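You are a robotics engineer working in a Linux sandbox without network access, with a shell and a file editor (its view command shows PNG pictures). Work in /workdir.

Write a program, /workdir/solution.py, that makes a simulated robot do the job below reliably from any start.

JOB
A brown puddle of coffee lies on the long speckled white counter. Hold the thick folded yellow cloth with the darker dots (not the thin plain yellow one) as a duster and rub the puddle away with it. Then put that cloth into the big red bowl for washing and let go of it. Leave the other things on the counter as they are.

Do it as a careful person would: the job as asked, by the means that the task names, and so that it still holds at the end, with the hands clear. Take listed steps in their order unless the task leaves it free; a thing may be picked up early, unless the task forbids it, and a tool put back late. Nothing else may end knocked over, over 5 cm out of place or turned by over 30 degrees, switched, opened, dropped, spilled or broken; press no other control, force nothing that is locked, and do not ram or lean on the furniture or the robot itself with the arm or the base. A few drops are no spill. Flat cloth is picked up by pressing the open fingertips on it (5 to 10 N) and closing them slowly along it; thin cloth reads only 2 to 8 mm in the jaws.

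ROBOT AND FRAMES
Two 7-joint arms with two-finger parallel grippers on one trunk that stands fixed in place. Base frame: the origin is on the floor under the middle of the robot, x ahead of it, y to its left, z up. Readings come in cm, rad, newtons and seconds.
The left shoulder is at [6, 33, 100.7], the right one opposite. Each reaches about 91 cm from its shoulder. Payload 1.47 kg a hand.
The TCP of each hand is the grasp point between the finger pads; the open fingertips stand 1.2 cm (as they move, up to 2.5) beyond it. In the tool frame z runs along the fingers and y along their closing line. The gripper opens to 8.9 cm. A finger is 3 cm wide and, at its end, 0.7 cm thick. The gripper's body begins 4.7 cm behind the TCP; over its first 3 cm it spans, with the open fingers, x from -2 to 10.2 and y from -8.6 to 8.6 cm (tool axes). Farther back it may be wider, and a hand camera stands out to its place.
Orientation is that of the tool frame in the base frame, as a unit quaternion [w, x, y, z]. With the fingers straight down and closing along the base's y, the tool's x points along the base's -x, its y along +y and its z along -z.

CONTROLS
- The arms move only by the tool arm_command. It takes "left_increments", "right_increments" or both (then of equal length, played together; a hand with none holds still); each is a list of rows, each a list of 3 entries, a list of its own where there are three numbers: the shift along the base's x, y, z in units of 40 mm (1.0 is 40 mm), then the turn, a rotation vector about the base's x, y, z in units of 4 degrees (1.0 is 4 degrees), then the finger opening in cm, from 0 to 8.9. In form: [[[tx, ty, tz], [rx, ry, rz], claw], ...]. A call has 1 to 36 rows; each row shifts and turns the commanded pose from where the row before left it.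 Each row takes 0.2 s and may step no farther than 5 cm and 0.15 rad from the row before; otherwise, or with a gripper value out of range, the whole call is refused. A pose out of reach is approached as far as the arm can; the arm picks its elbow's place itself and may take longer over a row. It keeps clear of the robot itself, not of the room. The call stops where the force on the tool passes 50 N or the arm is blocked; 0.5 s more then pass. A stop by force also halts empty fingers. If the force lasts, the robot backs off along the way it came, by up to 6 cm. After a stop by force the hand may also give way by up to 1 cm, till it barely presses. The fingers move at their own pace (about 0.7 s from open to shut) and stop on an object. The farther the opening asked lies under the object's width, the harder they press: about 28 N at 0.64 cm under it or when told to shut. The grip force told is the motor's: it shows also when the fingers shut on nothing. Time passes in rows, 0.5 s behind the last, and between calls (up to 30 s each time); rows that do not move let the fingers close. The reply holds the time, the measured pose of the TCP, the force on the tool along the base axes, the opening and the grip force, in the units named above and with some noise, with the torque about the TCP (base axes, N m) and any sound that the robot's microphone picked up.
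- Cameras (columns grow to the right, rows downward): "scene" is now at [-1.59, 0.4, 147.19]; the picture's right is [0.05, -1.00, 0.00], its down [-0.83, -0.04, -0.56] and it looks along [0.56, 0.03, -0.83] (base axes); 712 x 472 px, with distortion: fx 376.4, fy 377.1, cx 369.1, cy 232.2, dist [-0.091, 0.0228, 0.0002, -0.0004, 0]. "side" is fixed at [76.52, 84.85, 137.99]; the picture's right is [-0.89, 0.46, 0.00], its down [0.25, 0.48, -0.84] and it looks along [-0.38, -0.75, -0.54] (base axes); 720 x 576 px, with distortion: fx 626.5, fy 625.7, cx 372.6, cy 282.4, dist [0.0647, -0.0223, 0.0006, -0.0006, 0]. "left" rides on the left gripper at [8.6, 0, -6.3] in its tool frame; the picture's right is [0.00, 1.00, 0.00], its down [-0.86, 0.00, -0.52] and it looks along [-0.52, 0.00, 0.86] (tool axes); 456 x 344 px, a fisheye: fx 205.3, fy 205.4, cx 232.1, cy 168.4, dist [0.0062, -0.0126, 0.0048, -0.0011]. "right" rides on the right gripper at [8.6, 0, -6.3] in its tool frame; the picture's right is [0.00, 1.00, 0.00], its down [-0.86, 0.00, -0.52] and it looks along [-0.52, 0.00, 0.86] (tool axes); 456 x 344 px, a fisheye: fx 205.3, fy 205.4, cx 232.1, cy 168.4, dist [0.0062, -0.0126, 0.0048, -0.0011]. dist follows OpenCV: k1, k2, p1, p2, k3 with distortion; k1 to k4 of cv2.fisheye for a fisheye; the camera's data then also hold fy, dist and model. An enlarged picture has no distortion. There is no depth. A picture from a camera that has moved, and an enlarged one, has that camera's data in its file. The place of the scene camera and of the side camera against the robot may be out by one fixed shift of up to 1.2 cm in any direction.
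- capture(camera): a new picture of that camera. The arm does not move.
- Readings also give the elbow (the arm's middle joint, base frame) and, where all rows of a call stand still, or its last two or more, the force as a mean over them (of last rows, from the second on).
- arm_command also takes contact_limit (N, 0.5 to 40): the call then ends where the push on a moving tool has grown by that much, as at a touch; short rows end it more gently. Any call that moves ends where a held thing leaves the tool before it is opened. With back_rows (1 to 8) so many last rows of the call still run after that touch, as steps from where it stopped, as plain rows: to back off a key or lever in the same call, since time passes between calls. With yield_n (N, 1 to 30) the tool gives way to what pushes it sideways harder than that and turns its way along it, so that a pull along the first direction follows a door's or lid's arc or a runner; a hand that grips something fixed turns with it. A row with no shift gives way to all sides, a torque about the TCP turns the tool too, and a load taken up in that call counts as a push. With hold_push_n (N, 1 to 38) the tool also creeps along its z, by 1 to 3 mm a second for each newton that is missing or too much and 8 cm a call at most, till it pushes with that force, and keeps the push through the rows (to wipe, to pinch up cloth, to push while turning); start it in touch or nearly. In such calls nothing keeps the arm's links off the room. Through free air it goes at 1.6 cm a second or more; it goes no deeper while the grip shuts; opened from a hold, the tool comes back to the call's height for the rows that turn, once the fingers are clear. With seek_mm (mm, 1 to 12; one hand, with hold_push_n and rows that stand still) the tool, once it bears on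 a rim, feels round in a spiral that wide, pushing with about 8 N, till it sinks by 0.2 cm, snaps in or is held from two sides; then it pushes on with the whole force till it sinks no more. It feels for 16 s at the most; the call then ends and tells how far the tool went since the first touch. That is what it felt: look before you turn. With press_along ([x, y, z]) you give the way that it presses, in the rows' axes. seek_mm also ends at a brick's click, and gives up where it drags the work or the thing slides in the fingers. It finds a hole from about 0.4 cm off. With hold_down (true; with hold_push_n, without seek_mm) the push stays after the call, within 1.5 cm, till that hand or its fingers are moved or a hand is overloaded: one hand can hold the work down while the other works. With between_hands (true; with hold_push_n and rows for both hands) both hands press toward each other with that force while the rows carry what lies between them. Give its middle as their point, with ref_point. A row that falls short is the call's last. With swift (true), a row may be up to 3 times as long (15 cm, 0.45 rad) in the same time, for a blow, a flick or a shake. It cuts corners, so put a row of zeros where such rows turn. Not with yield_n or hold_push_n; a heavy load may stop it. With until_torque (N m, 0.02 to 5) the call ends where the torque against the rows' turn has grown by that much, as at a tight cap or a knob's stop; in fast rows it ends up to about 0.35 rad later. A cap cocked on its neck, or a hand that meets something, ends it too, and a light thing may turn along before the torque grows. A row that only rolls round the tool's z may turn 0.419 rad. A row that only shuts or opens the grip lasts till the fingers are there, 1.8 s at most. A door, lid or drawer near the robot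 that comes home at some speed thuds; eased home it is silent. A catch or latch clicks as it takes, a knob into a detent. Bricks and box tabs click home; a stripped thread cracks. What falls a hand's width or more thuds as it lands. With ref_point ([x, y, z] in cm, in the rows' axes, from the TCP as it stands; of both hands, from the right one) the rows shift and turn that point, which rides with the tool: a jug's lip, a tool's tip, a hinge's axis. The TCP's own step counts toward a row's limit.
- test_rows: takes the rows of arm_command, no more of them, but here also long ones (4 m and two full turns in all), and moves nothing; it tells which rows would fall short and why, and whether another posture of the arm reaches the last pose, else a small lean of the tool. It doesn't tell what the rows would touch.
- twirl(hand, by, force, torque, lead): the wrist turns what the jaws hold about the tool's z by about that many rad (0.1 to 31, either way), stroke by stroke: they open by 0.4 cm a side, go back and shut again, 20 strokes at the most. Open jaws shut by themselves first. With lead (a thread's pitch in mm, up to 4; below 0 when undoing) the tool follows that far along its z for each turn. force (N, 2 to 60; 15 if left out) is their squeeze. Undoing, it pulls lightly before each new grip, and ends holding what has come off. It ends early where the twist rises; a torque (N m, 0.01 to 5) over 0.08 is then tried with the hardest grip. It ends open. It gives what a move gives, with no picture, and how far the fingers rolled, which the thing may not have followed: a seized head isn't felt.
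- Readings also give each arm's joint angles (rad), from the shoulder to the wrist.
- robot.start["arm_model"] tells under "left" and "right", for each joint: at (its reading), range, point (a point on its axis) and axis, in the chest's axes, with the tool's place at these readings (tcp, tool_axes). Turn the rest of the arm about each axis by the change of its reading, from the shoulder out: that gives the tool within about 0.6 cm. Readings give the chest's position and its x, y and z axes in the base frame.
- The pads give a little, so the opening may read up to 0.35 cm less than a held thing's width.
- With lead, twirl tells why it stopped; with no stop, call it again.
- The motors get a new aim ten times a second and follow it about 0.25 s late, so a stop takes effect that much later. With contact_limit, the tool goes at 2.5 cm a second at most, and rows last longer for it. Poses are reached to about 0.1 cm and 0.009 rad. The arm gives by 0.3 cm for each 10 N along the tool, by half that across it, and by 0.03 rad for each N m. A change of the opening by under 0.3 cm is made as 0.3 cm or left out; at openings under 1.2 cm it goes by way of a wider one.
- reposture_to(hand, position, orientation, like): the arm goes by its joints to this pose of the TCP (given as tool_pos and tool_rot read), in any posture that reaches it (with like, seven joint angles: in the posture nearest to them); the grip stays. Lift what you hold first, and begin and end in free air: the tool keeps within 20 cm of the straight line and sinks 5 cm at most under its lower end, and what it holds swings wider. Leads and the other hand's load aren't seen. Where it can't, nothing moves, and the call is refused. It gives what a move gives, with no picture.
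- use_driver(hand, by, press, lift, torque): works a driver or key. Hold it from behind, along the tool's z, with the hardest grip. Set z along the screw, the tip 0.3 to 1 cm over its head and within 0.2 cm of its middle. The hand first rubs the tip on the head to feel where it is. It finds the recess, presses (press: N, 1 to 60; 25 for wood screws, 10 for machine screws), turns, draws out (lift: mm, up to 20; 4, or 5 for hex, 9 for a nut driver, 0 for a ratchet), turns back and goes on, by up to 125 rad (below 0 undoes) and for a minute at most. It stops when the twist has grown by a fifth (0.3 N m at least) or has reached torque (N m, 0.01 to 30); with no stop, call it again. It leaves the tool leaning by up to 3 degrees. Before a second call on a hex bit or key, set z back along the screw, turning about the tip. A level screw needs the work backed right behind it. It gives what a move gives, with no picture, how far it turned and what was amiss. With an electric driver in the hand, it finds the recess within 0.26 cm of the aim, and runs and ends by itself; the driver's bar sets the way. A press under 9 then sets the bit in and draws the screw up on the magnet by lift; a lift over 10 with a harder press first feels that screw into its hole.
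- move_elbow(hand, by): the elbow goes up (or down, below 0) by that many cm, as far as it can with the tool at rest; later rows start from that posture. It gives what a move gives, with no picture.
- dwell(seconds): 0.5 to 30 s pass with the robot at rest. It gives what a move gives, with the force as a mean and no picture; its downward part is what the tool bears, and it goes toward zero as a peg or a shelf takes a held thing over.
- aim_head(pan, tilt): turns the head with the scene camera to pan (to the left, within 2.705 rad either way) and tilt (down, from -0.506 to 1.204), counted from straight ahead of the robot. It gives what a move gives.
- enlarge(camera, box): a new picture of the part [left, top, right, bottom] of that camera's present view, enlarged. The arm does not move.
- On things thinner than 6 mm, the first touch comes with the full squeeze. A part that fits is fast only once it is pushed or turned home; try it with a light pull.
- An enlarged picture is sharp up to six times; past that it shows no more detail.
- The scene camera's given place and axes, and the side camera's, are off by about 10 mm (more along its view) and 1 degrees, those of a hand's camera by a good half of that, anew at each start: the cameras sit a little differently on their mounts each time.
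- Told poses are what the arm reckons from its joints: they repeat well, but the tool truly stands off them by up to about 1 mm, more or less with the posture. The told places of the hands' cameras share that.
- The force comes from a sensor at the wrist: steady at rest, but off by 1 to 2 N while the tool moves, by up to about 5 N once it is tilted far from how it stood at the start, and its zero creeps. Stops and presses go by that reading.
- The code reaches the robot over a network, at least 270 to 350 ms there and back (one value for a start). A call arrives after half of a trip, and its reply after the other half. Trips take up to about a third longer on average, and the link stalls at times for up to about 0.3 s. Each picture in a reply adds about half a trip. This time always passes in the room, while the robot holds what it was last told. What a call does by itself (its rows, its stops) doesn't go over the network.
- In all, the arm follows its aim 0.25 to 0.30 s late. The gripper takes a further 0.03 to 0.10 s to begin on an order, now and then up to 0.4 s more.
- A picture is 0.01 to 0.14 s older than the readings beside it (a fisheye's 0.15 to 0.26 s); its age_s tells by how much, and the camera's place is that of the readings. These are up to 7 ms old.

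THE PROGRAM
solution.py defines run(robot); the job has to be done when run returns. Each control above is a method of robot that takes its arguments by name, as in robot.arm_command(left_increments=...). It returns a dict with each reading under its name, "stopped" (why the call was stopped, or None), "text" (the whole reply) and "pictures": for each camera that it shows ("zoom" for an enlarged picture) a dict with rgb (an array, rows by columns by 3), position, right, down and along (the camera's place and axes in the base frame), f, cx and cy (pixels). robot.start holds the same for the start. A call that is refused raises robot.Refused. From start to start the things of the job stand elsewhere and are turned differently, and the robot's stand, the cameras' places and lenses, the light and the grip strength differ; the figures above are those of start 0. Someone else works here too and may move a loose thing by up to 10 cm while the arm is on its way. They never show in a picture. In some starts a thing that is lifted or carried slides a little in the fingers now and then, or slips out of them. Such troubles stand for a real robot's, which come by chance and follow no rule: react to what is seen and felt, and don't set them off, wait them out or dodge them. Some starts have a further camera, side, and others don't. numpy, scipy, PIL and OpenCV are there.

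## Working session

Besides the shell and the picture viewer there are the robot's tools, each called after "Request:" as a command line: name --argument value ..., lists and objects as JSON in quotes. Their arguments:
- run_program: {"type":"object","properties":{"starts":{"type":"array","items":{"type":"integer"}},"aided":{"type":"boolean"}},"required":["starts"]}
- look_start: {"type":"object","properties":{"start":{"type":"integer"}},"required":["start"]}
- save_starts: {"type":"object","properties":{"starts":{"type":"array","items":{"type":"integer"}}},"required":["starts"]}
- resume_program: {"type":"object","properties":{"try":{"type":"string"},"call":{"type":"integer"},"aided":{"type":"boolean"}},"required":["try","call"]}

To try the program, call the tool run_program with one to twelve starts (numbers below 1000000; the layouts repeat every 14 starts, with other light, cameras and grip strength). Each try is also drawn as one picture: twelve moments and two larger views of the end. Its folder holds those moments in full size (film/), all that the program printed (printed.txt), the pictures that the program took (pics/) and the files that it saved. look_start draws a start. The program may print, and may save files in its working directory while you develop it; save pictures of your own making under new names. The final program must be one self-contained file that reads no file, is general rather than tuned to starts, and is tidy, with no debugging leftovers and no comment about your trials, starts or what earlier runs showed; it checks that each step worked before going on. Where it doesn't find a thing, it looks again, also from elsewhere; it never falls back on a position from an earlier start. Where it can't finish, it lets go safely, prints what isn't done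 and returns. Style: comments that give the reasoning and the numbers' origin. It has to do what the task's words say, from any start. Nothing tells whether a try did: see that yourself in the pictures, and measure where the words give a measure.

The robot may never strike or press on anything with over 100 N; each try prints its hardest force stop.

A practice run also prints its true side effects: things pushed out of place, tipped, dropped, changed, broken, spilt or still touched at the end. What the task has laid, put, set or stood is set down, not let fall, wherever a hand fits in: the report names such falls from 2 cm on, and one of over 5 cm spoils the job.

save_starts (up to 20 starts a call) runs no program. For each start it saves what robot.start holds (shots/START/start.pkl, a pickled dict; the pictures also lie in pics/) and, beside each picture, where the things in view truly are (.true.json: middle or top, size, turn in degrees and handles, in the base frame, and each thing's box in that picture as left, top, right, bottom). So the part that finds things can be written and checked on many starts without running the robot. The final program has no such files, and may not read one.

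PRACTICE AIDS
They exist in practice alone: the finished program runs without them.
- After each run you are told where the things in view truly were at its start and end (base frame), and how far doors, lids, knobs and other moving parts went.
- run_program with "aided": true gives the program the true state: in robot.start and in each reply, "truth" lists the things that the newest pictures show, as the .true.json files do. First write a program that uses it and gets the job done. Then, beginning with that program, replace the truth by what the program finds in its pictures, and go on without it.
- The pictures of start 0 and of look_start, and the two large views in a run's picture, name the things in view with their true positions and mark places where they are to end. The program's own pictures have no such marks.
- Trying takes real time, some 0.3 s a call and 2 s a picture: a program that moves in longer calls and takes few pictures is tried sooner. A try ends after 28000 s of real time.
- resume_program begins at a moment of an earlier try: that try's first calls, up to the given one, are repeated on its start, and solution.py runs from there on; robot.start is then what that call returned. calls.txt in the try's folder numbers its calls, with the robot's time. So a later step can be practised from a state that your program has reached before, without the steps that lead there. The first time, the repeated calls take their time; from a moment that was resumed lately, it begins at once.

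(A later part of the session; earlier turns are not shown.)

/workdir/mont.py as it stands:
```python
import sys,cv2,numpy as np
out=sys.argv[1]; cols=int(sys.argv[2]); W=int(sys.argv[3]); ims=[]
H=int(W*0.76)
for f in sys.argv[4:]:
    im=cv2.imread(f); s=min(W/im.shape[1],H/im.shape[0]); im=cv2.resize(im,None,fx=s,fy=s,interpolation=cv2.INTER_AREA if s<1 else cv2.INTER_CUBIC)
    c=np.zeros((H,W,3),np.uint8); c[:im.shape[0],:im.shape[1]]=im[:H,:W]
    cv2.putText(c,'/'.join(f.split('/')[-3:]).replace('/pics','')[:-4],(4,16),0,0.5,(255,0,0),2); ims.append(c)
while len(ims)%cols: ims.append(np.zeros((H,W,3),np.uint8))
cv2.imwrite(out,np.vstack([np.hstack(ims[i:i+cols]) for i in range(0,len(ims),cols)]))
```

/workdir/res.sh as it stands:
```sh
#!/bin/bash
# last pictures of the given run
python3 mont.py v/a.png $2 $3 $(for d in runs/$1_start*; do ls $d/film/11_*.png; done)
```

```bash
cd /workdir && awk '/^put_in_bowl/{on=1} on' runs/032_start2011/log.txt | cut -c1-170; awk '/^put_in_bowl/{on=1} on' runs/032_start2006/log.txt | cut -c1-170 | head -22; python3 mont.py v/a.png 4 450 $(ls runs/032_start2011/pics/*.png | tail -4) $(ls runs/032_start2006/pics/*.png | tail -4) $(ls runs/032_start2010/pics/*.png | tail -4)
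```

```text
put_in_bowl top 80.06910723774101
lifting_place top 80.06910723774101
  -> lifting_place (np.float32(52.48265), np.float32(-10.631295))
      arm l t=102 [ 45.36 -21.65  86.61] w 2.0 F [ 0.1  0.3 -0.4] elb [ 20.  16. 121.] 
      T {'fold': ([50.8, -22.2, 83.4], -90.0, 10)}
      arm l t=105 [ 52.48 -10.56  90.13] w 2.0 F [ 0.2  0.  -0.6] elb [ 30.  35. 119.] 
      T {'fold': ([51.8, -14.9, 85.3], 180.0, 36)}
      arm l t=108 [ 52.52 -10.67 109.6 ] w 2.0 F [ 0.3  0.  -0.5] elb [ 26.  34. 123.] 
      T {'fold': ([51.9, -11.2, 101.1], -180.0, 72)}
      arm l t=113 [ 52.43  42.8  109.59] w 2.0 F [ 0.3 -0.4 -0.4] elb [ 12.  56. 118.] 
      T {'fold': ([51.8, 42.3, 100.6], -180.0, 76)}
lower_into_bowl top 80.06910723774101
      arm l t=114 [ 50.42  45.77 109.6 ] w 2.0 F [ 0.4 -0.6 -0.1] elb [ 10.  57. 118.] 
      T {'fold': ([49.8, 45.1, 100.7], -180.0, 73)}
    find_bowl [51.4 39.8]
      arm l t=116 [ 51.43  42.85 109.72] w 2.0 F [ 0.7 -0.3 -0.3] elb [ 11.  57. 118.] 
      T {'fold': ([50.8, 41.9, 100.8], -180.0, 70)}
    find_bowl [51.4 39.6]
    find_bowl [50.4 43.2]
      arm l t=118 [ 51.4   42.57 107.72] w 2.0 F [ 0.6 -0.3 -0.3] elb [ 11.  57. 117.] 
      T {'fold': ([50.8, 41.8, 98.8], -180.0, 72)}
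      arm l t=125 [51.42 42.57 94.27] w 2.0 F [0.3 0.3 0. ] elb [  9.  60. 113.] 
      T {'fold': ([52.3, 39.9, 86.3], -179.0, 26), 'drip': ([51.7, 40.1, 84.5], -87.0, 0)}
      arm l t=127 [51.33 42.5  91.49] w 2.0 F [ 0.4  0.  -0.1] elb [  9.  60. 112.] stopped in row 8 (left hand): the force on the tool changed by as much as was asked; t
      T {'fold': ([53.1, 38.6, 84.9], -179.0, 2), 'drip': ([51.8, 39.2, 84.5], -87.0, 0)}
    find_bowl [50.8 42. ]
      arm l t=130 [51.35 42.62 91.48] w 3.95 F [ 0.5 -0.2 -0.3] elb [  9.  60. 112.] 
      arm l t=133 [ 51.42  46.54 103.38] w 3.95 F [ 0.1 -0.3 -0.1] elb [ 10.  58. 116.] 
      T {'fold': ([52.9, 38.8, 83.4], -171.0, 4)}
      arm l t=135 [ 51.36  44.16 109.76] w 3.95 F [ 0.4  0.  -0.1] elb [ 11.  57. 118.] 
look_into_bowl top 80.06910723774101
    find_bowl [51.8 38.4]
    find_cloth c [52.93 37.85] yaw 3 d 11.6 w 12.0 n 5
  -> look_into_bowl c [52.93 37.85] yaw 3 d 11.6 w 12.0 n 5
withdraw top 80.06910723774101
let_go top 80.06910723774101
      arm l t=138 [ 37.92   9.72 119.52] w 8.88 F [ 0.   0.  -0.2] elb [ 10.  38. 130.] 
      arm r t=140 [ 57.52 -43.66 106.94] w 8.88 F [-0.4  2.3  1.7] elb [ 18. -54. 118.] [ 1.88 -0.86 -2.1   1.35  0.53  1.72 -1.86] 
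put_in_bowl top 80.06910723774101
lifting_place top 80.06910723774101
  -> lifting_place (np.float32(57.658165), np.float32(-6.0610504))
      arm l t=100 [ 50.52 -18.09  86.56] w 2.04 F [-0.1 -1.  -0.8] elb [ 20.  17. 121.] 
      T {'fold': ([56.8, -17.5, 83.4], 0.0, 8)}
      arm l t=103 [57.61 -6.12 90.04] w 2.04 F [-0.4  0.3 -1.1] elb [ 30.  37. 118.] 
      T {'fold': ([58.3, -11.5, 85.7], -90.0, 47)}
      arm l t=106 [ 57.6   -6.01 109.66] w 2.04 F [ 0.   0.4 -1.2] elb [ 27.  34. 122.] 
      T {'fold': ([58.3, -7.3, 101.8], -88.0, 81)}
      arm l t=110 [ 57.66  29.17 109.62] w 2.04 F [-0.2  0.  -1.1] elb [ 16.  50. 123.] 
      T {'fold': ([58.4, 28.1, 101.8], -87.0, 83)}
lower_into_bowl top 80.06910723774101
      arm l t=111 [ 55.16  32.36 109.66] w 2.04 F [ 0.   0.5 -1.2] elb [ 14.  51. 123.] 
      T {'fold': ([55.9, 31.2, 101.8], -88.0, 82)}
    find_bowl [55.2 29.4]
    find_bowl [55.4 27.6]
      arm l t=114 [ 55.23  32.37 107.66] w 2.0 F [-0.1  0.2 -0.9] elb [ 13.  52. 122.] 
      T {'fold': ([56.0, 31.2, 99.8], -87.0, 82)}
      arm l t=120 [55.28 32.33 94.18] w 2.0 F [-0.1  0.3 -0.8] elb [ 14.  56. 118.] 
      T {'fold': ([55.9, 29.4, 87.2], -89.0, 43)}
      arm l t=122 [55.28 32.41 90.66] w 2.0 F [0.3 1.1 0. ] elb [ 15.  56. 117.] 
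      T {'fold': ([55.9, 28.9, 85.5], -90.0, 2), 'drip': ([56.0, 29.5, 84.5], -90.0, 0)}
```

View /workdir/v/a.png

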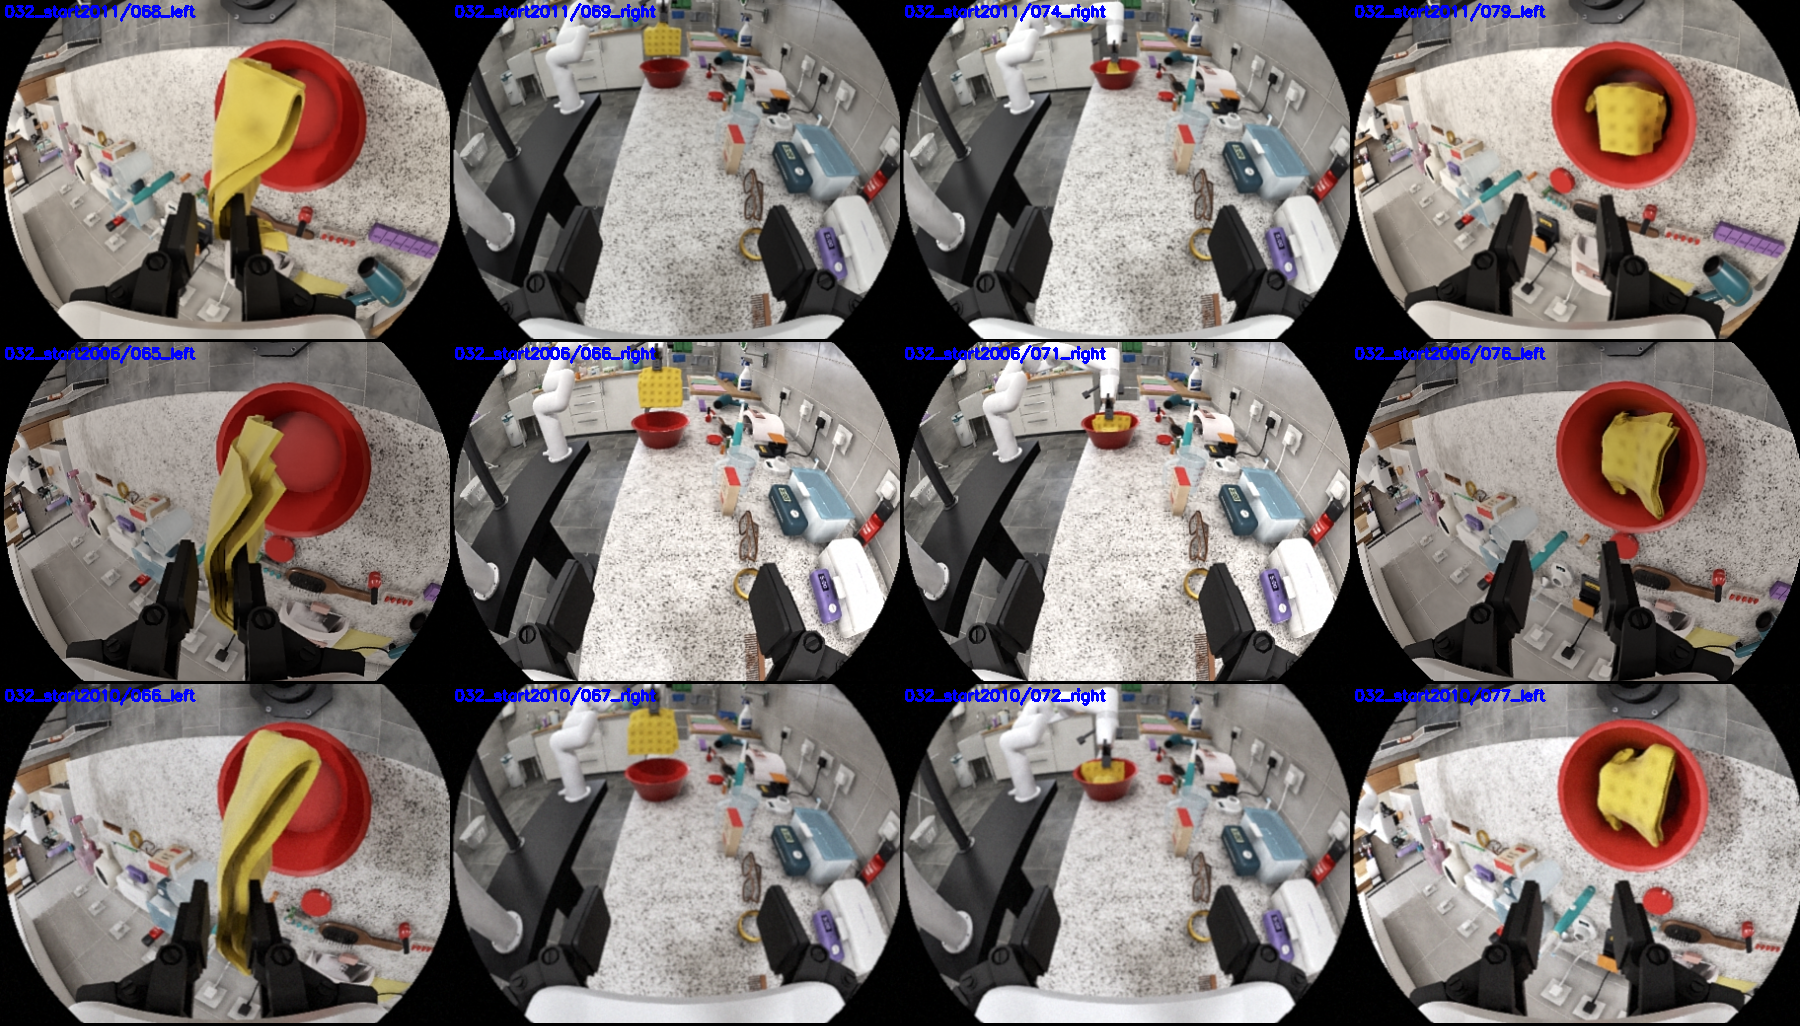

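Request:
run_program --starts '[4001,4002,4003,4004,4005,4006,4007,4008,4009,4010,4011,4012]'

```text
start 4001: the program ran to its end; ended at 125 s after 52 calls; force stops 0; side effects: none; picture: runs/033_start4001/film.png
truly, at the start (base frame, cm): folded cleaning cloth middle [53.0, -39.0, 81.0], turned -143.0 degrees; drip bowl middle [52.0, 36.5, 84.5], turned -83.0 degrees; worn toothbrush head middle [75.8, 13.0, 99.2], turned -90.0 degrees
truly, at the end (base frame, cm): folded cleaning cloth middle [51.8, 37.8, 84.3], turned 93.0 degrees; drip bowl middle [52.0, 36.5, 84.5], turned -83.0 degrees; comb middle [71.0, -46.5, 80.2], turned -92.0 degrees; bangle middle [72.0, -28.8, 80.8], turned 180.0 degrees; toothbrush middle [77.8, -39.6, 80.8], turned -88.0 degrees; wax warmer dial middle [83.4, -57.0, 84.5], turned to -0.0 degrees (shut 0.0, open 180.0); folded glasses middle [74.0, -18.0, 82.1], turned -100.0 degrees; ultraviolet steriliser start button middle [87.9, -37.5, 83.3], slid to -0.0 (shut 0.0, open 0.3); wax pot middle [74.5, -68.5, 83.1], turned -90.0 degrees; fabric plasters box middle [70.1, -6.9, 85.0], turned -89.0 degrees; worn toothbrush head middle [75.8, 13.0, 99.2], turned -90.0 degrees; ultraviolet steriliser lid middle [95.7, -34.0, 86.3], turned to -0.0 degrees (shut 0.0, open 105.0); ultrasonic cleaner start button middle [85.3, -14.5, 85.5], slid to -0.0 (shut 0.0, open 0.3); ultraviolet steriliser middle [93.9, -34.0, 82.3], turned -90.0 degrees
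truly, parts that move: wax warmer dial turns from 0 (shut) to 180 (open) degrees: -0 at the start, -0 to -0 on the way, -0 at the end; wax pot handle turns from -90 (shut) to 90 (open) degrees: -90 at the start, -90 to -90 on the way, -90 at the end; counter top right drawer slides from 0 (shut) to 550 (open) mm: 0 at the start, 0 to 0 on the way, 0 at the end; ultrasonic cleaner start button slides from 0 (shut) to 3 (open) mm: -0 at the start, -0 to -0 on the way, -0 at the end; ultraviolet steriliser lid turns from 0 (shut) to 105 (open) degrees: -0 at the start, -0 to -0 on the way, -0 at the end; counter top middle drawer slides from 0 (shut) to 550 (open) mm: 0 at the start, 0 to 0 on the way, 0 at the end; electric toothbrush button slides from 0 (shut) to 3 (open) mm: -0 at the start, -0 to -0 on the way, -0 at the end; ultraviolet steriliser start button slides from 0 (shut) to 3 (open) mm: -0 at the start, -0 to -0 on the way, -0 at the end

start 4002: the program ran to its end; ended at 120 s after 52 calls; force stops 0; side effects: none; picture: runs/033_start4002/film.png
truly, at the start (base frame, cm): folded cleaning cloth middle [44.6, -27.2, 81.0], turned 66.0 degrees; drip bowl middle [49.0, 23.0, 84.5], turned 180.0 degrees; worn toothbrush head middle [70.8, 13.0, 99.2], turned -90.0 degrees; electric toothbrush button middle [69.3, 13.0, 89.0], slid to -0.0 (shut 0.0, open 0.3); electric toothbrush middle [71.0, 13.0, 87.8], turned -90.0 degrees; rechargeable battery middle [68.5, 20.0, 82.4], turned -90.0 degrees; measuring jug middle [67.4, 0.2, 85.8], turned 20.0 degrees; fabric plasters box middle [65.1, -6.9, 85.0], turned -89.0 degrees
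truly, at the end (base frame, cm): folded cleaning cloth middle [49.3, 22.3, 84.3], turned -1.0 degrees; drip bowl middle [49.3, 22.4, 84.5], turned 178.0 degrees; comb middle [66.0, -46.5, 80.2], turned -92.0 degrees; bangle middle [67.0, -28.8, 80.8], turned 180.0 degrees; toothbrush middle [72.8, -39.6, 80.8], turned -88.0 degrees; folded glasses middle [69.0, -18.0, 82.1], turned -100.0 degrees; worn toothbrush head middle [70.8, 13.0, 99.2], turned -90.0 degrees; ultraviolet steriliser start button middle [82.9, -37.5, 83.3], slid to -0.0 (shut 0.0, open 0.3); wax warmer dial middle [78.4, -57.0, 84.5], turned to -0.0 degrees (shut 0.0, open 180.0); electric toothbrush button middle [69.3, 13.0, 89.0], slid to -0.0 (shut 0.0, open 0.3); fabric plasters box middle [65.1, -6.9, 85.0], turned -89.0 degrees; electric toothbrush middle [71.0, 13.0, 87.8], turned -90.0 degrees; wax pot middle [69.5, -68.5, 83.1], turned -90.0 degrees; wax pot handle middle [74.7, -68.5, 85.6], turned to -90.0 degrees (shut -90.0, open 90.0); ultrasonic cleaner start button middle [80.3, -14.5, 85.5], slid to -0.0 (shut 0.0, open 0.3); rechargeable battery middle [68.5, 20.0, 82.4], turned -90.0 degrees
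truly, parts that move: electric toothbrush button slides from 0 (shut) to 3 (open) mm: -0 at the start, -0 to -0 on the way, -0 at the end; ultrasonic cleaner start button slides from 0 (shut) to 3 (open) mm: -0 at the start, -0 to -0 on the way, -0 at the end; ultraviolet steriliser start button slides from 0 (shut) to 3 (open) mm: -0 at the start, -0 to -0 on the way, -0 at the end; wax warmer dial turns from 0 (shut) to 180 (open) degrees: -0 at the start, -0 to -0 on the way, -0 at the end; counter top middle drawer slides from 0 (shut) to 550 (open) mm: 0 at the start, 0 to 0 on the way, 0 at the end; wax pot handle turns from -90 (shut) to 90 (open) degrees: -90 at the start, -90 to -90 on the way, -90 at the end; ultraviolet steriliser lid turns from 0 (shut) to 105 (open) degrees: -0 at the start, -0 to -0 on the way, -0 at the end; powder compact lid turns from 0 (shut) to 115 (open) degrees: -0 at the start, -0 to -0 on the way, -0 at the end

start 4003: the program ran to its end; ended at 119 s after 52 calls; force stops 0; side effects: none; picture: runs/033_start4003/film.png
truly, at the start (base frame, cm): folded cleaning cloth middle [48.7, -32.5, 81.0], turned -6.0 degrees; drip bowl middle [54.0, 18.0, 84.5], turned 180.0 degrees; worn toothbrush head middle [75.8, 8.0, 99.2], turned -90.0 degrees
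truly, at the end (base frame, cm): folded cleaning cloth middle [54.0, 18.6, 84.3], turned -93.0 degrees; drip bowl middle [53.8, 17.2, 84.5], turned -179.0 degrees; comb middle [71.0, -51.5, 80.2], turned -92.0 degrees; bangle middle [72.0, -33.8, 80.8], turned 180.0 degrees; toothbrush middle [77.8, -44.6, 80.8], turned -88.0 degrees; folded glasses middle [74.0, -23.0, 82.1], turned -100.0 degrees; wax warmer dial middle [83.4, -62.0, 84.5], turned to -0.0 degrees (shut 0.0, open 180.0); ultraviolet steriliser start button middle [87.9, -42.5, 83.3], slid to -0.0 (shut 0.0, open 0.3); fabric plasters box middle [70.1, -11.9, 85.0], turned -89.0 degrees; wax pot middle [74.5, -73.5, 83.1], turned -90.0 degrees; worn toothbrush head middle [75.8, 8.0, 99.2], turned -90.0 degrees; ultrasonic cleaner start button middle [85.3, -19.5, 85.5], slid to -0.0 (shut 0.0, open 0.3); ultraviolet steriliser lid middle [95.7, -39.0, 86.3], turned to -0.0 degrees (shut 0.0, open 105.0)
truly, parts that move: ultrasonic cleaner start button slides from 0 (shut) to 3 (open) mm: -0 at the start, -0 to -0 on the way, -0 at the end; counter top middle drawer slides from 0 (shut) to 550 (open) mm: 0 at the start, 0 to 0 on the way, 0 at the end; electric toothbrush button slides from 0 (shut) to 3 (open) mm: -0 at the start, -0 to -0 on the way, -0 at the end; wax warmer dial turns from 0 (shut) to 180 (open) degrees: -0 at the start, -0 to -0 on the way, -0 at the end; wax pot handle turns from -90 (shut) to 90 (open) degrees: -90 at the start, -90 to -90 on the way, -90 at the end; ultraviolet steriliser lid turns from 0 (shut) to 105 (open) degrees: -0 at the start, -0 to -0 on the way, -0 at the end; ultraviolet steriliser start button slides from 0 (shut) to 3 (open) mm: -0 at the start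, -0 to -0 on the way, -0 at the end; powder compact lid turns from 0 (shut) to 115 (open) degrees: -0 at the start, -0 to -0 on the way, -0 at the end

start 4004: the program ran to its end; ended at 124 s after 52 calls; force stops 0; side effects: none; picture: runs/033_start4004/film.png
truly, at the start (base frame, cm): folded cleaning cloth middle [52.3, -37.7, 81.0], turned 95.0 degrees; drip bowl middle [51.1, 35.8, 84.5], turned 109.0 degrees; worn toothbrush head middle [75.8, 18.0, 99.2], turned -90.0 degrees
truly, at the end (base frame, cm): folded cleaning cloth middle [51.0, 34.9, 84.4], turned 0.0 degrees; drip bowl middle [51.0, 34.7, 84.5], turned 109.0 degrees; comb middle [71.0, -41.5, 80.2], turned -92.0 degrees; bangle middle [72.0, -23.8, 80.8], turned 180.0 degrees; toothbrush middle [77.8, -34.6, 80.8], turned -88.0 degrees; folded glasses middle [74.0, -13.0, 82.1], turned -100.0 degrees; wax warmer dial middle [83.4, -52.0, 84.5], turned to -0.0 degrees (shut 0.0, open 180.0); ultraviolet steriliser start button middle [87.9, -32.5, 83.3], slid to -0.0 (shut 0.0, open 0.3); wax pot middle [74.5, -63.5, 83.1], turned -90.0 degrees; wax pot handle middle [79.7, -63.5, 85.6], turned to -90.0 degrees (shut -90.0, open 90.0); fabric plasters box middle [70.1, -1.9, 85.0], turned -89.0 degrees; worn toothbrush head middle [75.8, 18.0, 99.2], turned -90.0 degrees; ultrasonic cleaner start button middle [85.3, -9.5, 85.5], slid to -0.0 (shut 0.0, open 0.3); ultraviolet steriliser lid middle [95.7, -29.0, 86.3], turned to -0.0 degrees (shut 0.0, open 105.0); ultraviolet steriliser middle [93.9, -29.0, 82.3], turned -90.0 degrees
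truly, parts that move: wax warmer dial turns from 0 (shut) to 180 (open) degrees: -0 at the start, -0 to -0 on the way, -0 at the end; wax pot handle turns from -90 (shut) to 90 (open) degrees: -90 at the start, -90 to -90 on the way, -90 at the end; ultraviolet steriliser start button slides from 0 (shut) to 3 (open) mm: -0 at the start, -0 to -0 on the way, -0 at the end; counter top right drawer slides from 0 (shut) to 550 (open) mm: 0 at the start, 0 to 0 on the way, 0 at the end; ultrasonic cleaner start button slides from 0 (shut) to 3 (open) mm: -0 at the start, -0 to -0 on the way, -0 at the end; counter top middle drawer slides from 0 (shut) to 550 (open) mm: 0 at the start, 0 to 0 on the way, 0 at the end; electric toothbrush button slides from 0 (shut) to 3 (open) mm: -0 at the start, -0 to -0 on the way, -0 at the end; ultraviolet steriliser lid turns from 0 (shut) to 105 (open) degrees: -0 at the start, -0 to -0 on the way, -0 at the end

start 4005: the program ran to its end; ended at 138 s after 60 calls; force stops 0; side effects: none; picture: runs/033_start4005/film.png
truly, at the start (base frame, cm): folded cleaning cloth middle [52.3, -37.0, 81.0], turned -56.0 degrees; drip bowl middle [50.6, 39.3, 84.5], turned -78.0 degrees
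truly, at the end (base frame, cm): folded cleaning cloth middle [51.0, 38.4, 83.3], turned -169.0 degrees; drip bowl middle [50.3, 38.7, 84.5], turned -71.0 degrees; comb middle [71.0, -46.5, 80.2], turned -92.0 degrees; bangle middle [72.0, -28.8, 80.8], turned 180.0 degrees; toothbrush middle [77.8, -39.6, 80.8], turned -88.0 degrees; folded glasses middle [74.0, -18.0, 82.1], turned -100.0 degrees; ultraviolet steriliser start button middle [87.9, -37.5, 83.3], slid to -0.0 (shut 0.0, open 0.3); wax warmer dial middle [83.4, -57.0, 84.5], turned to -0.0 degrees (shut 0.0, open 180.0); fabric plasters box middle [70.1, -6.9, 85.0], turned -89.0 degrees; wax pot middle [74.5, -68.5, 83.1], turned -90.0 degrees; ultrasonic cleaner start button middle [85.3, -14.5, 85.5], slid to -0.0 (shut 0.0, open 0.3); ultraviolet steriliser lid middle [95.7, -34.0, 86.3], turned to -0.0 degrees (shut 0.0, open 105.0); ultraviolet steriliser middle [93.9, -34.0, 82.3], turned -90.0 degrees
truly, parts that move: wax warmer dial turns from 0 (shut) to 180 (open) degrees: -0 at the start, -0 to -0 on the way, -0 at the end; wax pot handle turns from -90 (shut) to 90 (open) degrees: -90 at the start, -90 to -90 on the way, -90 at the end; ultrasonic cleaner start button slides from 0 (shut) to 3 (open) mm: -0 at the start, -0 to -0 on the way, -0 at the end; counter top right drawer slides from 0 (shut) to 550 (open) mm: 0 at the start, 0 to 0 on the way, 0 at the end; ultraviolet steriliser lid turns from 0 (shut) to 105 (open) degrees: -0 at the start, -0 to -0 on the way, -0 at the end; counter top middle drawer slides from 0 (shut) to 550 (open) mm: 0 at the start, 0 to 0 on the way, 0 at the end; electric toothbrush button slides from 0 (shut) to 3 (open) mm: -0 at the start, -0 to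 -0 on the way, -0 at the end; ultraviolet steriliser start button slides from 0 (shut) to 3 (open) mm: -0 at the start, -0 to -0 on the way, -0 at the end

start 4006: the program ran to its end; ended at 124 s after 60 calls; force stops 0; side effects: none; picture: runs/033_start4006/film.png
truly, at the start (base frame, cm): folded cleaning cloth middle [54.8, -23.3, 81.0], turned 117.0 degrees; drip bowl middle [51.0, 29.1, 84.5], turned -5.0 degrees; worn toothbrush head middle [75.8, 18.0, 99.2], turned -90.0 degrees; fabric plasters box middle [70.1, -1.9, 85.0], turned -89.0 degrees; electric toothbrush button middle [74.3, 18.0, 89.0], slid to -0.0 (shut 0.0, open 0.3)
truly, at the end (base frame, cm): folded cleaning cloth middle [51.1, 28.3, 84.4], turned 0.0 degrees; drip bowl middle [51.1, 28.1, 84.5], turned -5.0 degrees; comb middle [71.0, -41.5, 80.2], turned -92.0 degrees; bangle middle [72.0, -23.8, 80.8], turned 180.0 degrees; toothbrush middle [77.8, -34.6, 80.8], turned -88.0 degrees; folded glasses middle [74.0, -13.0, 82.1], turned -100.0 degrees; wax warmer dial middle [83.4, -52.0, 84.5], turned to -0.0 degrees (shut 0.0, open 180.0); ultraviolet steriliser start button middle [87.9, -32.5, 83.3], slid to -0.0 (shut 0.0, open 0.3); fabric plasters box middle [70.1, -1.9, 85.0], turned -89.0 degrees; wax pot middle [74.5, -63.5, 83.1], turned -90.0 degrees; worn toothbrush head middle [75.8, 18.0, 99.2], turned -90.0 degrees; wax pot handle middle [79.7, -63.5, 85.6], turned to -90.0 degrees (shut -90.0, open 90.0); ultrasonic cleaner start button middle [85.3, -9.5, 85.5], slid to -0.0 (shut 0.0, open 0.3); ultraviolet steriliser lid middle [95.7, -29.0, 86.3], turned to -0.0 degrees (shut 0.0, open 105.0); electric toothbrush button middle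 [74.3, 18.0, 89.0], slid to -0.0 (shut 0.0, open 0.3); ultraviolet steriliser middle [93.9, -29.0, 82.3], turned -90.0 degrees
truly, parts that move: electric toothbrush button slides from 0 (shut) to 3 (open) mm: -0 at the start, -0 to -0 on the way, -0 at the end; ultraviolet steriliser start button slides from 0 (shut) to 3 (open) mm: -0 at the start, -0 to -0 on the way, -0 at the end; ultrasonic cleaner start button slides from 0 (shut) to 3 (open) mm: -0 at the start, -0 to -0 on the way, -0 at the end; wax warmer dial turns from 0 (shut) to 180 (open) degrees: -0 at the start, -0 to -0 on the way, -0 at the end; counter top middle drawer slides from 0 (shut) to 550 (open) mm: 0 at the start, 0 to 0 on the way, 0 at the end; ultraviolet steriliser lid turns from 0 (shut) to 105 (open) degrees: -0 at the start, -0 to -0 on the way, -0 at the end; counter top right drawer slides from 0 (shut) to 550 (open) mm: 0 at the start, 0 to 0 on the way, 0 at the end; wax pot handle turns from -90 (shut) to 90 (open) degrees: -90 at the start, -90 to -90 on the way, -90 at the end

start 4007: the program ran to its end; ended at 121 s after 54 calls; force stops 0; side effects: none; picture: runs/033_start4007/film.png
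truly, at the start (base frame, cm): folded cleaning cloth middle [49.3, -20.3, 81.0], turned -48.0 degrees; drip bowl middle [49.7, 36.6, 84.5], turned -3.0 degrees; worn toothbrush head middle [70.8, 13.0, 99.2], turned -90.0 degrees; fabric plasters box middle [65.1, -6.9, 85.0], turned -89.0 degrees
truly, at the end (base frame, cm): folded cleaning cloth middle [48.8, 36.0, 83.4], turned 171.0 degrees; drip bowl middle [49.6, 36.2, 84.5], turned -3.0 degrees; comb middle [66.0, -46.5, 80.2], turned -92.0 degrees; bangle middle [67.0, -28.8, 80.8], turned 180.0 degrees; toothbrush middle [72.8, -39.6, 80.8], turned -88.0 degrees; folded glasses middle [69.0, -18.0, 82.1], turned -100.0 degrees; ultraviolet steriliser start button middle [82.9, -37.5, 83.3], slid to -0.0 (shut 0.0, open 0.3); wax warmer dial middle [78.4, -57.0, 84.5], turned to -0.0 degrees (shut 0.0, open 180.0); fabric plasters box middle [65.1, -6.9, 85.0], turned -89.0 degrees; wax pot middle [69.5, -68.5, 83.1], turned -90.0 degrees; worn toothbrush head middle [70.8, 13.0, 99.2], turned -90.0 degrees; wax pot handle middle [74.7, -68.5, 85.6], turned to -90.0 degrees (shut -90.0, open 90.0); ultrasonic cleaner start button middle [80.3, -14.5, 85.5], slid to -0.0 (shut 0.0, open 0.3); ultraviolet steriliser lid middle [90.7, -34.0, 86.3], turned to -0.0 degrees (shut 0.0, open 105.0); ultraviolet steriliser middle [88.9, -34.0, 82.3], turned -90.0 degrees
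truly, parts that move: ultrasonic cleaner start button slides from 0 (shut) to 3 (open) mm: -0 at the start, -0 to -0 on the way, -0 at the end; ultraviolet steriliser start button slides from 0 (shut) to 3 (open) mm: -0 at the start, -0 to -0 on the way, -0 at the end; counter top middle drawer slides from 0 (shut) to 550 (open) mm: 0 at the start, 0 to 0 on the way, 0 at the end; electric toothbrush button slides from 0 (shut) to 3 (open) mm: -0 at the start, -0 to -0 on the way, -0 at the end; ultrasonic cleaner lid turns from 0 (shut) to 105 (open) degrees: -0 at the start, -0 to -0 on the way, -0 at the end; wax warmer dial turns from 0 (shut) to 180 (open) degrees: -0 at the start, -0 to -0 on the way, -0 at the end; wax pot handle turns from -90 (shut) to 90 (open) degrees: -90 at the start, -90 to -90 on the way, -90 at the end; ultraviolet steriliser lid turns from 0 (shut) to 105 (open) degrees: -0 at the start, -0 to -0 on the way, -0 at the end

start 4008: the program ran to its end; ended at 123 s after 52 calls; force stops 0; side effects: none; picture: runs/033_start4008/film.png
truly, at the start (base frame, cm): folded cleaning cloth middle [55.1, -28.9, 81.0], turned -2.0 degrees; drip bowl middle [55.9, 30.0, 84.5], turned -89.0 degrees
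truly, at the end (base frame, cm): folded cleaning cloth middle [55.6, 30.1, 85.3], turned -91.0 degrees; drip bowl middle [55.7, 29.5, 84.5], turned -90.0 degrees; comb middle [76.0, -46.5, 80.2], turned -92.0 degrees; bangle middle [77.0, -28.8, 80.8], turned 180.0 degrees; toothbrush middle [82.8, -39.6, 80.8], turned -88.0 degrees; folded glasses middle [79.0, -18.0, 82.1], turned -100.0 degrees; ultraviolet steriliser start button middle [92.9, -37.5, 83.3], slid to -0.0 (shut 0.0, open 0.3); wax warmer dial middle [88.4, -57.0, 84.5], turned to -0.0 degrees (shut 0.0, open 180.0); fabric plasters box middle [75.1, -6.9, 85.0], turned -89.0 degrees; wax pot middle [79.5, -68.5, 83.1], turned -90.0 degrees; wax pot handle middle [84.7, -68.5, 85.6], turned to -90.0 degrees (shut -90.0, open 90.0); ultrasonic cleaner start button middle [90.3, -14.5, 85.5], slid to -0.0 (shut 0.0, open 0.3); ultraviolet steriliser lid middle [100.7, -34.0, 86.3], turned to -0.0 degrees (shut 0.0, open 105.0); ultraviolet steriliser middle [98.9, -34.0, 82.3], turned -90.0 degrees
truly, parts that move: ultrasonic cleaner start button slides from 0 (shut) to 3 (open) mm: -0 at the start, -0 to -0 on the way, -0 at the end; counter top middle drawer slides from 0 (shut) to 550 (open) mm: 0 at the start, 0 to 0 on the way, 0 at the end; wax warmer dial turns from 0 (shut) to 180 (open) degrees: -0 at the start, -0 to -0 on the way, -0 at the end; counter top right drawer slides from 0 (shut) to 550 (open) mm: 0 at the start, 0 to 0 on the way, 0 at the end; electric toothbrush button slides from 0 (shut) to 3 (open) mm: -0 at the start, -0 to -0 on the way, -0 at the end; wax pot handle turns from -90 (shut) to 90 (open) degrees: -90 at the start, -90 to -90 on the way, -90 at the end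; ultraviolet steriliser lid turns from 0 (shut) to 105 (open) degrees: -0 at the start, -0 to -0 on the way, -0 at the end; ultraviolet steriliser start button slides from 0 (shut) to 3 (open) mm: -0 at the start, -0 to -0 on the way, -0 at the end

start 4009: the program ran to its end; ended at 136 s after 59 calls; force stops 0; side effects: none; picture: runs/033_start4009/film.png
truly, at the start (base frame, cm): folded cleaning cloth middle [51.1, -20.1, 81.0], turned 9.0 degrees; drip bowl middle [45.5, 29.6, 84.5], turned 5.0 degrees; worn toothbrush head middle [70.8, 13.0, 99.2], turned -90.0 degrees; electric toothbrush button middle [69.3, 13.0, 89.0], slid to -0.0 (shut 0.0, open 0.3); fabric plasters box middle [65.1, -6.9, 85.0], turned -89.0 degrees
truly, at the end (base frame, cm): folded cleaning cloth middle [45.5, 30.3, 85.6], turned -90.0 degrees; drip bowl middle [45.5, 29.6, 84.5], turned 5.0 degrees; comb middle [66.0, -46.5, 80.2], turned -92.0 degrees; bangle middle [67.0, -28.8, 80.8], turned 180.0 degrees; toothbrush middle [72.8, -39.6, 80.8], turned -88.0 degrees; folded glasses middle [69.0, -18.0, 82.1], turned -100.0 degrees; ultraviolet steriliser start button middle [82.9, -37.5, 83.3], slid to -0.0 (shut 0.0, open 0.3); wax warmer dial middle [78.4, -57.0, 84.5], turned to -0.0 degrees (shut 0.0, open 180.0); worn toothbrush head middle [70.8, 13.0, 99.2], turned -90.0 degrees; fabric plasters box middle [65.1, -6.9, 85.0], turned -89.0 degrees; wax pot middle [69.5, -68.5, 83.1], turned -90.0 degrees; electric toothbrush button middle [69.3, 13.0, 89.0], slid to -0.0 (shut 0.0, open 0.3); ultrasonic cleaner start button middle [80.3, -14.5, 85.5], slid to -0.0 (shut 0.0, open 0.3); ultraviolet steriliser lid middle [90.7,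 -34.0, 86.3], turned to -0.0 degrees (shut 0.0, open 105.0)
truly, parts that move: electric toothbrush button slides from 0 (shut) to 3 (open) mm: -0 at the start, -0 to -0 on the way, -0 at the end; ultrasonic cleaner start button slides from 0 (shut) to 3 (open) mm: -0 at the start, -0 to -0 on the way, -0 at the end; counter top middle drawer slides from 0 (shut) to 550 (open) mm: 0 at the start, 0 to 0 on the way, 0 at the end; ultrasonic cleaner lid turns from 0 (shut) to 105 (open) degrees: -0 at the start, -0 to -0 on the way, -0 at the end; wax warmer dial turns from 0 (shut) to 180 (open) degrees: -0 at the start, -0 to -0 on the way, -0 at the end; wax pot handle turns from -90 (shut) to 90 (open) degrees: -90 at the start, -90 to -90 on the way, -90 at the end; ultraviolet steriliser lid turns from 0 (shut) to 105 (open) degrees: -0 at the start, -0 to -0 on the way, -0 at the end; ultraviolet steriliser start button slides from 0 (shut) to 3 (open) mm: -0 at the start, -0 to -0 on the way, -0 at the end

start 4010: the program ran to its end; ended at 136 s after 60 calls; force stops 0; side effects: none; picture: runs/033_start4010/film.png
truly, at the start (base frame, cm): folded cleaning cloth middle [50.6, -48.3, 81.0], turned 162.0 degrees; drip bowl middle [53.0, 21.0, 84.5], turned -8.0 degrees; worn toothbrush head middle [75.8, 8.0, 99.2], turned -90.0 degrees; electric toothbrush button middle [74.3, 8.0, 89.0], slid to -0.0 (shut 0.0, open 0.3); fabric plasters box middle [70.1, -11.9, 85.0], turned -89.0 degrees; measuring jug middle [72.4, -4.8, 85.8], turned 20.0 degrees; electric toothbrush middle [76.0, 8.0, 87.8], turned -90.0 degrees; rechargeable battery middle [73.5, 15.0, 82.4], turned -90.0 degrees
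truly, at the end (base frame, cm): folded cleaning cloth middle [52.7, 20.0, 84.7], turned 92.0 degrees; drip bowl middle [52.8, 20.2, 84.5], turned -7.0 degrees; comb middle [71.0, -51.5, 80.2], turned -92.0 degrees; bangle middle [72.0, -33.8, 80.8], turned 180.0 degrees; toothbrush middle [77.8, -44.6, 80.8], turned -88.0 degrees; folded glasses middle [74.0, -23.0, 82.1], turned -100.0 degrees; ultraviolet steriliser start button middle [87.9, -42.5, 83.3], slid to -0.0 (shut 0.0, open 0.3); worn toothbrush head middle [75.8, 8.0, 99.2], turned -90.0 degrees; wax warmer dial middle [83.4, -62.0, 84.5], turned to -0.0 degrees (shut 0.0, open 180.0); electric toothbrush button middle [74.3, 8.0, 89.0], slid to -0.0 (shut 0.0, open 0.3); fabric plasters box middle [70.1, -11.9, 85.0], turned -89.0 degrees; ultrasonic cleaner start button middle [85.3, -19.5, 85.5], slid to -0.0 (shut 0.0, open 0.3); measuring jug middle [72.4, -4.8, 85.8], turned 20.0 degrees; wax pot middle [74.5, -73.5, 83.1], turned -90.0 degrees; electric toothbrush middle [76.0, 8.0, 87.8], turned -90.0 degrees; wax pot handle middle [79.7, -73.5, 85.6], turned to -90.0 degrees (shut -90.0, open 90.0)
truly, parts that move: electric toothbrush button slides from 0 (shut) to 3 (open) mm: -0 at the start, -0 to -0 on the way, -0 at the end; wax warmer dial turns from 0 (shut) to 180 (open) degrees: -0 at the start, -0 to -0 on the way, -0 at the end; wax pot handle turns from -90 (shut) to 90 (open) degrees: -90 at the start, -90 to -90 on the way, -90 at the end; ultraviolet steriliser start button slides from 0 (shut) to 3 (open) mm: -0 at the start, -0 to -0 on the way, -0 at the end; counter top right drawer slides from 0 (shut) to 550 (open) mm: 0 at the start, 0 to 0 on the way, 0 at the end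; counter top middle drawer slides from 0 (shut) to 550 (open) mm: 0 at the start, 0 to 0 on the way, 0 at the end; ultrasonic cleaner start button slides from 0 (shut) to 3 (open) mm: -0 at the start, -0 to -0 on the way, -0 at the end; ultraviolet steriliser lid turns from 0 (shut) to 105 (open) degrees: -0 at the start, -0 to -0 on the way, -0 at the end

start 4011: the program ran to its end; ended at 130 s after 60 calls; force stops 0; side effects: none; picture: runs/033_start4011/film.png
truly, at the start (base frame, cm): folded cleaning cloth middle [51.2, -28.6, 81.0], turned -23.0 degrees; drip bowl middle [52.0, 25.8, 84.5], turned 72.0 degrees; worn toothbrush head middle [75.8, 13.0, 99.2], turned -90.0 degrees
truly, at the end (base frame, cm): folded cleaning cloth middle [52.2, 25.6, 85.2], turned -89.0 degrees; drip bowl middle [52.2, 25.5, 84.5], turned 72.0 degrees; comb middle [71.0, -46.5, 80.2], turned -92.0 degrees; bangle middle [72.0, -28.8, 80.8], turned 180.0 degrees; toothbrush middle [77.8, -39.6, 80.8], turned -88.0 degrees; folded glasses middle [74.0, -18.0, 82.1], turned -100.0 degrees; ultraviolet steriliser start button middle [87.9, -37.5, 83.3], slid to -0.0 (shut 0.0, open 0.3); wax warmer dial middle [83.4, -57.0, 84.5], turned to -0.0 degrees (shut 0.0, open 180.0); fabric plasters box middle [70.1, -6.9, 85.0], turned -89.0 degrees; ultrasonic cleaner start button middle [85.3, -14.5, 85.5], slid to -0.0 (shut 0.0, open 0.3); wax pot middle [74.5, -68.5, 83.1], turned -90.0 degrees; wax pot handle middle [79.7, -68.5, 85.6], turned to -90.0 degrees (shut -90.0, open 90.0); worn toothbrush head middle [75.8, 13.0, 99.2], turned -90.0 degrees; ultraviolet steriliser lid middle [95.7, -34.0, 86.3], turned to -0.0 degrees (shut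 0.0, open 105.0); ultraviolet steriliser middle [93.9, -34.0, 82.3], turned -90.0 degrees
truly, parts that move: ultraviolet steriliser start button slides from 0 (shut) to 3 (open) mm: -0 at the start, -0 to -0 on the way, -0 at the end; ultrasonic cleaner start button slides from 0 (shut) to 3 (open) mm: -0 at the start, -0 to -0 on the way, -0 at the end; wax warmer dial turns from 0 (shut) to 180 (open) degrees: -0 at the start, -0 to -0 on the way, -0 at the end; counter top middle drawer slides from 0 (shut) to 550 (open) mm: 0 at the start, 0 to 0 on the way, 0 at the end; ultraviolet steriliser lid turns from 0 (shut) to 105 (open) degrees: -0 at the start, -0 to -0 on the way, -0 at the end; counter top right drawer slides from 0 (shut) to 550 (open) mm: 0 at the start, 0 to 0 on the way, 0 at the end; electric toothbrush button slides from 0 (shut) to 3 (open) mm: -0 at the start, -0 to -0 on the way, -0 at the end; wax pot handle turns from -90 (shut) to 90 (open) degrees: -90 at the start, -90 to -90 on the way, -90 at the end

start 4012: the program ran to its end; ended at 129 s after 60 calls; force stops 0; side effects: none; picture: runs/033_start4012/film.png
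truly, at the start (base frame, cm): folded cleaning cloth middle [44.5, -40.6, 81.0], turned -168.0 degrees; drip bowl middle [45.2, 21.5, 84.5], turned -85.0 degrees; worn toothbrush head middle [70.8, 13.0, 99.2], turned -90.0 degrees; electric toothbrush button middle [69.3, 13.0, 89.0], slid to -0.0 (shut 0.0, open 0.3)
truly, at the end (base frame, cm): folded cleaning cloth middle [44.0, 21.3, 84.5], turned 88.0 degrees; drip bowl middle [44.5, 21.3, 84.5], turned -82.0 degrees; comb middle [66.0, -46.5, 80.2], turned -92.0 degrees; bangle middle [67.0, -28.8, 80.8], turned 180.0 degrees; toothbrush middle [72.8, -39.6, 80.8], turned -88.0 degrees; folded glasses middle [69.0, -18.0, 82.1], turned -100.0 degrees; ultraviolet steriliser start button middle [82.9, -37.5, 83.3], slid to -0.0 (shut 0.0, open 0.3); wax warmer dial middle [78.4, -57.0, 84.5], turned to -0.0 degrees (shut 0.0, open 180.0); worn toothbrush head middle [70.8, 13.0, 99.2], turned -90.0 degrees; fabric plasters box middle [65.1, -6.9, 85.0], turned -89.0 degrees; ultrasonic cleaner start button middle [80.3, -14.5, 85.5], slid to -0.0 (shut 0.0, open 0.3); wax pot middle [69.5, -68.5, 83.1], turned -90.0 degrees; ultraviolet steriliser lid middle [90.7, -34.0, 86.3], turned to -0.0 degrees (shut 0.0, open 105.0); electric toothbrush button middle [69.3, 13.0, 89.0], slid to -0.0 (shut 0.0, open 0.3); ultraviolet steriliser middle [88.9, -34.0, 82.3], turned -90.0 degrees
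truly, parts that move: electric toothbrush button slides from 0 (shut) to 3 (open) mm: -0 at the start, -0 to -0 on the way, -0 at the end; wax warmer dial turns from 0 (shut) to 180 (open) degrees: -0 at the start, -0 to -0 on the way, -0 at the end; wax pot handle turns from -90 (shut) to 90 (open) degrees: -90 at the start, -90 to -90 on the way, -90 at the end; counter top right drawer slides from 0 (shut) to 550 (open) mm: 0 at the start, 0 to 0 on the way, 0 at the end; ultrasonic cleaner start button slides from 0 (shut) to 3 (open) mm: -0 at the start, -0 to -0 on the way, -0 at the end; counter top middle drawer slides from 0 (shut) to 550 (open) mm: 0 at the start, 0 to 0 on the way, 0 at the end; ultraviolet steriliser lid turns from 0 (shut) to 105 (open) degrees: -0 at the start, -0 to -0 on the way, -0 at the end; ultraviolet steriliser start button slides from 0 (shut) to 3 (open) mm: -0 at the start, -0 to -0 on the way, -0 at the end
```

```bash
cd /workdir; ./res.sh 033 4 450; grep -c -E "PRINT|left the tool" runs/033_*/log.txt; grep -h find_film runs/033_*/log.txt | cut -c1-40 | sort | uniq -c
```

```text
runs/033_start4001/log.txt:0
runs/033_start4002/log.txt:0
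runs/033_start4003/log.txt:0
runs/033_start4004/log.txt:0
runs/033_start4005/log.txt:0
runs/033_start4006/log.txt:0
runs/033_start4007/log.txt:0
runs/033_start4008/log.txt:0
runs/033_start4009/log.txt:0
runs/033_start4010/log.txt:0
runs/033_start4011/log.txt:0
runs/033_start4012/log.txt:0
     11     find_film n=0 
      1     find_film n=4 [57.96  1.7 ]
```

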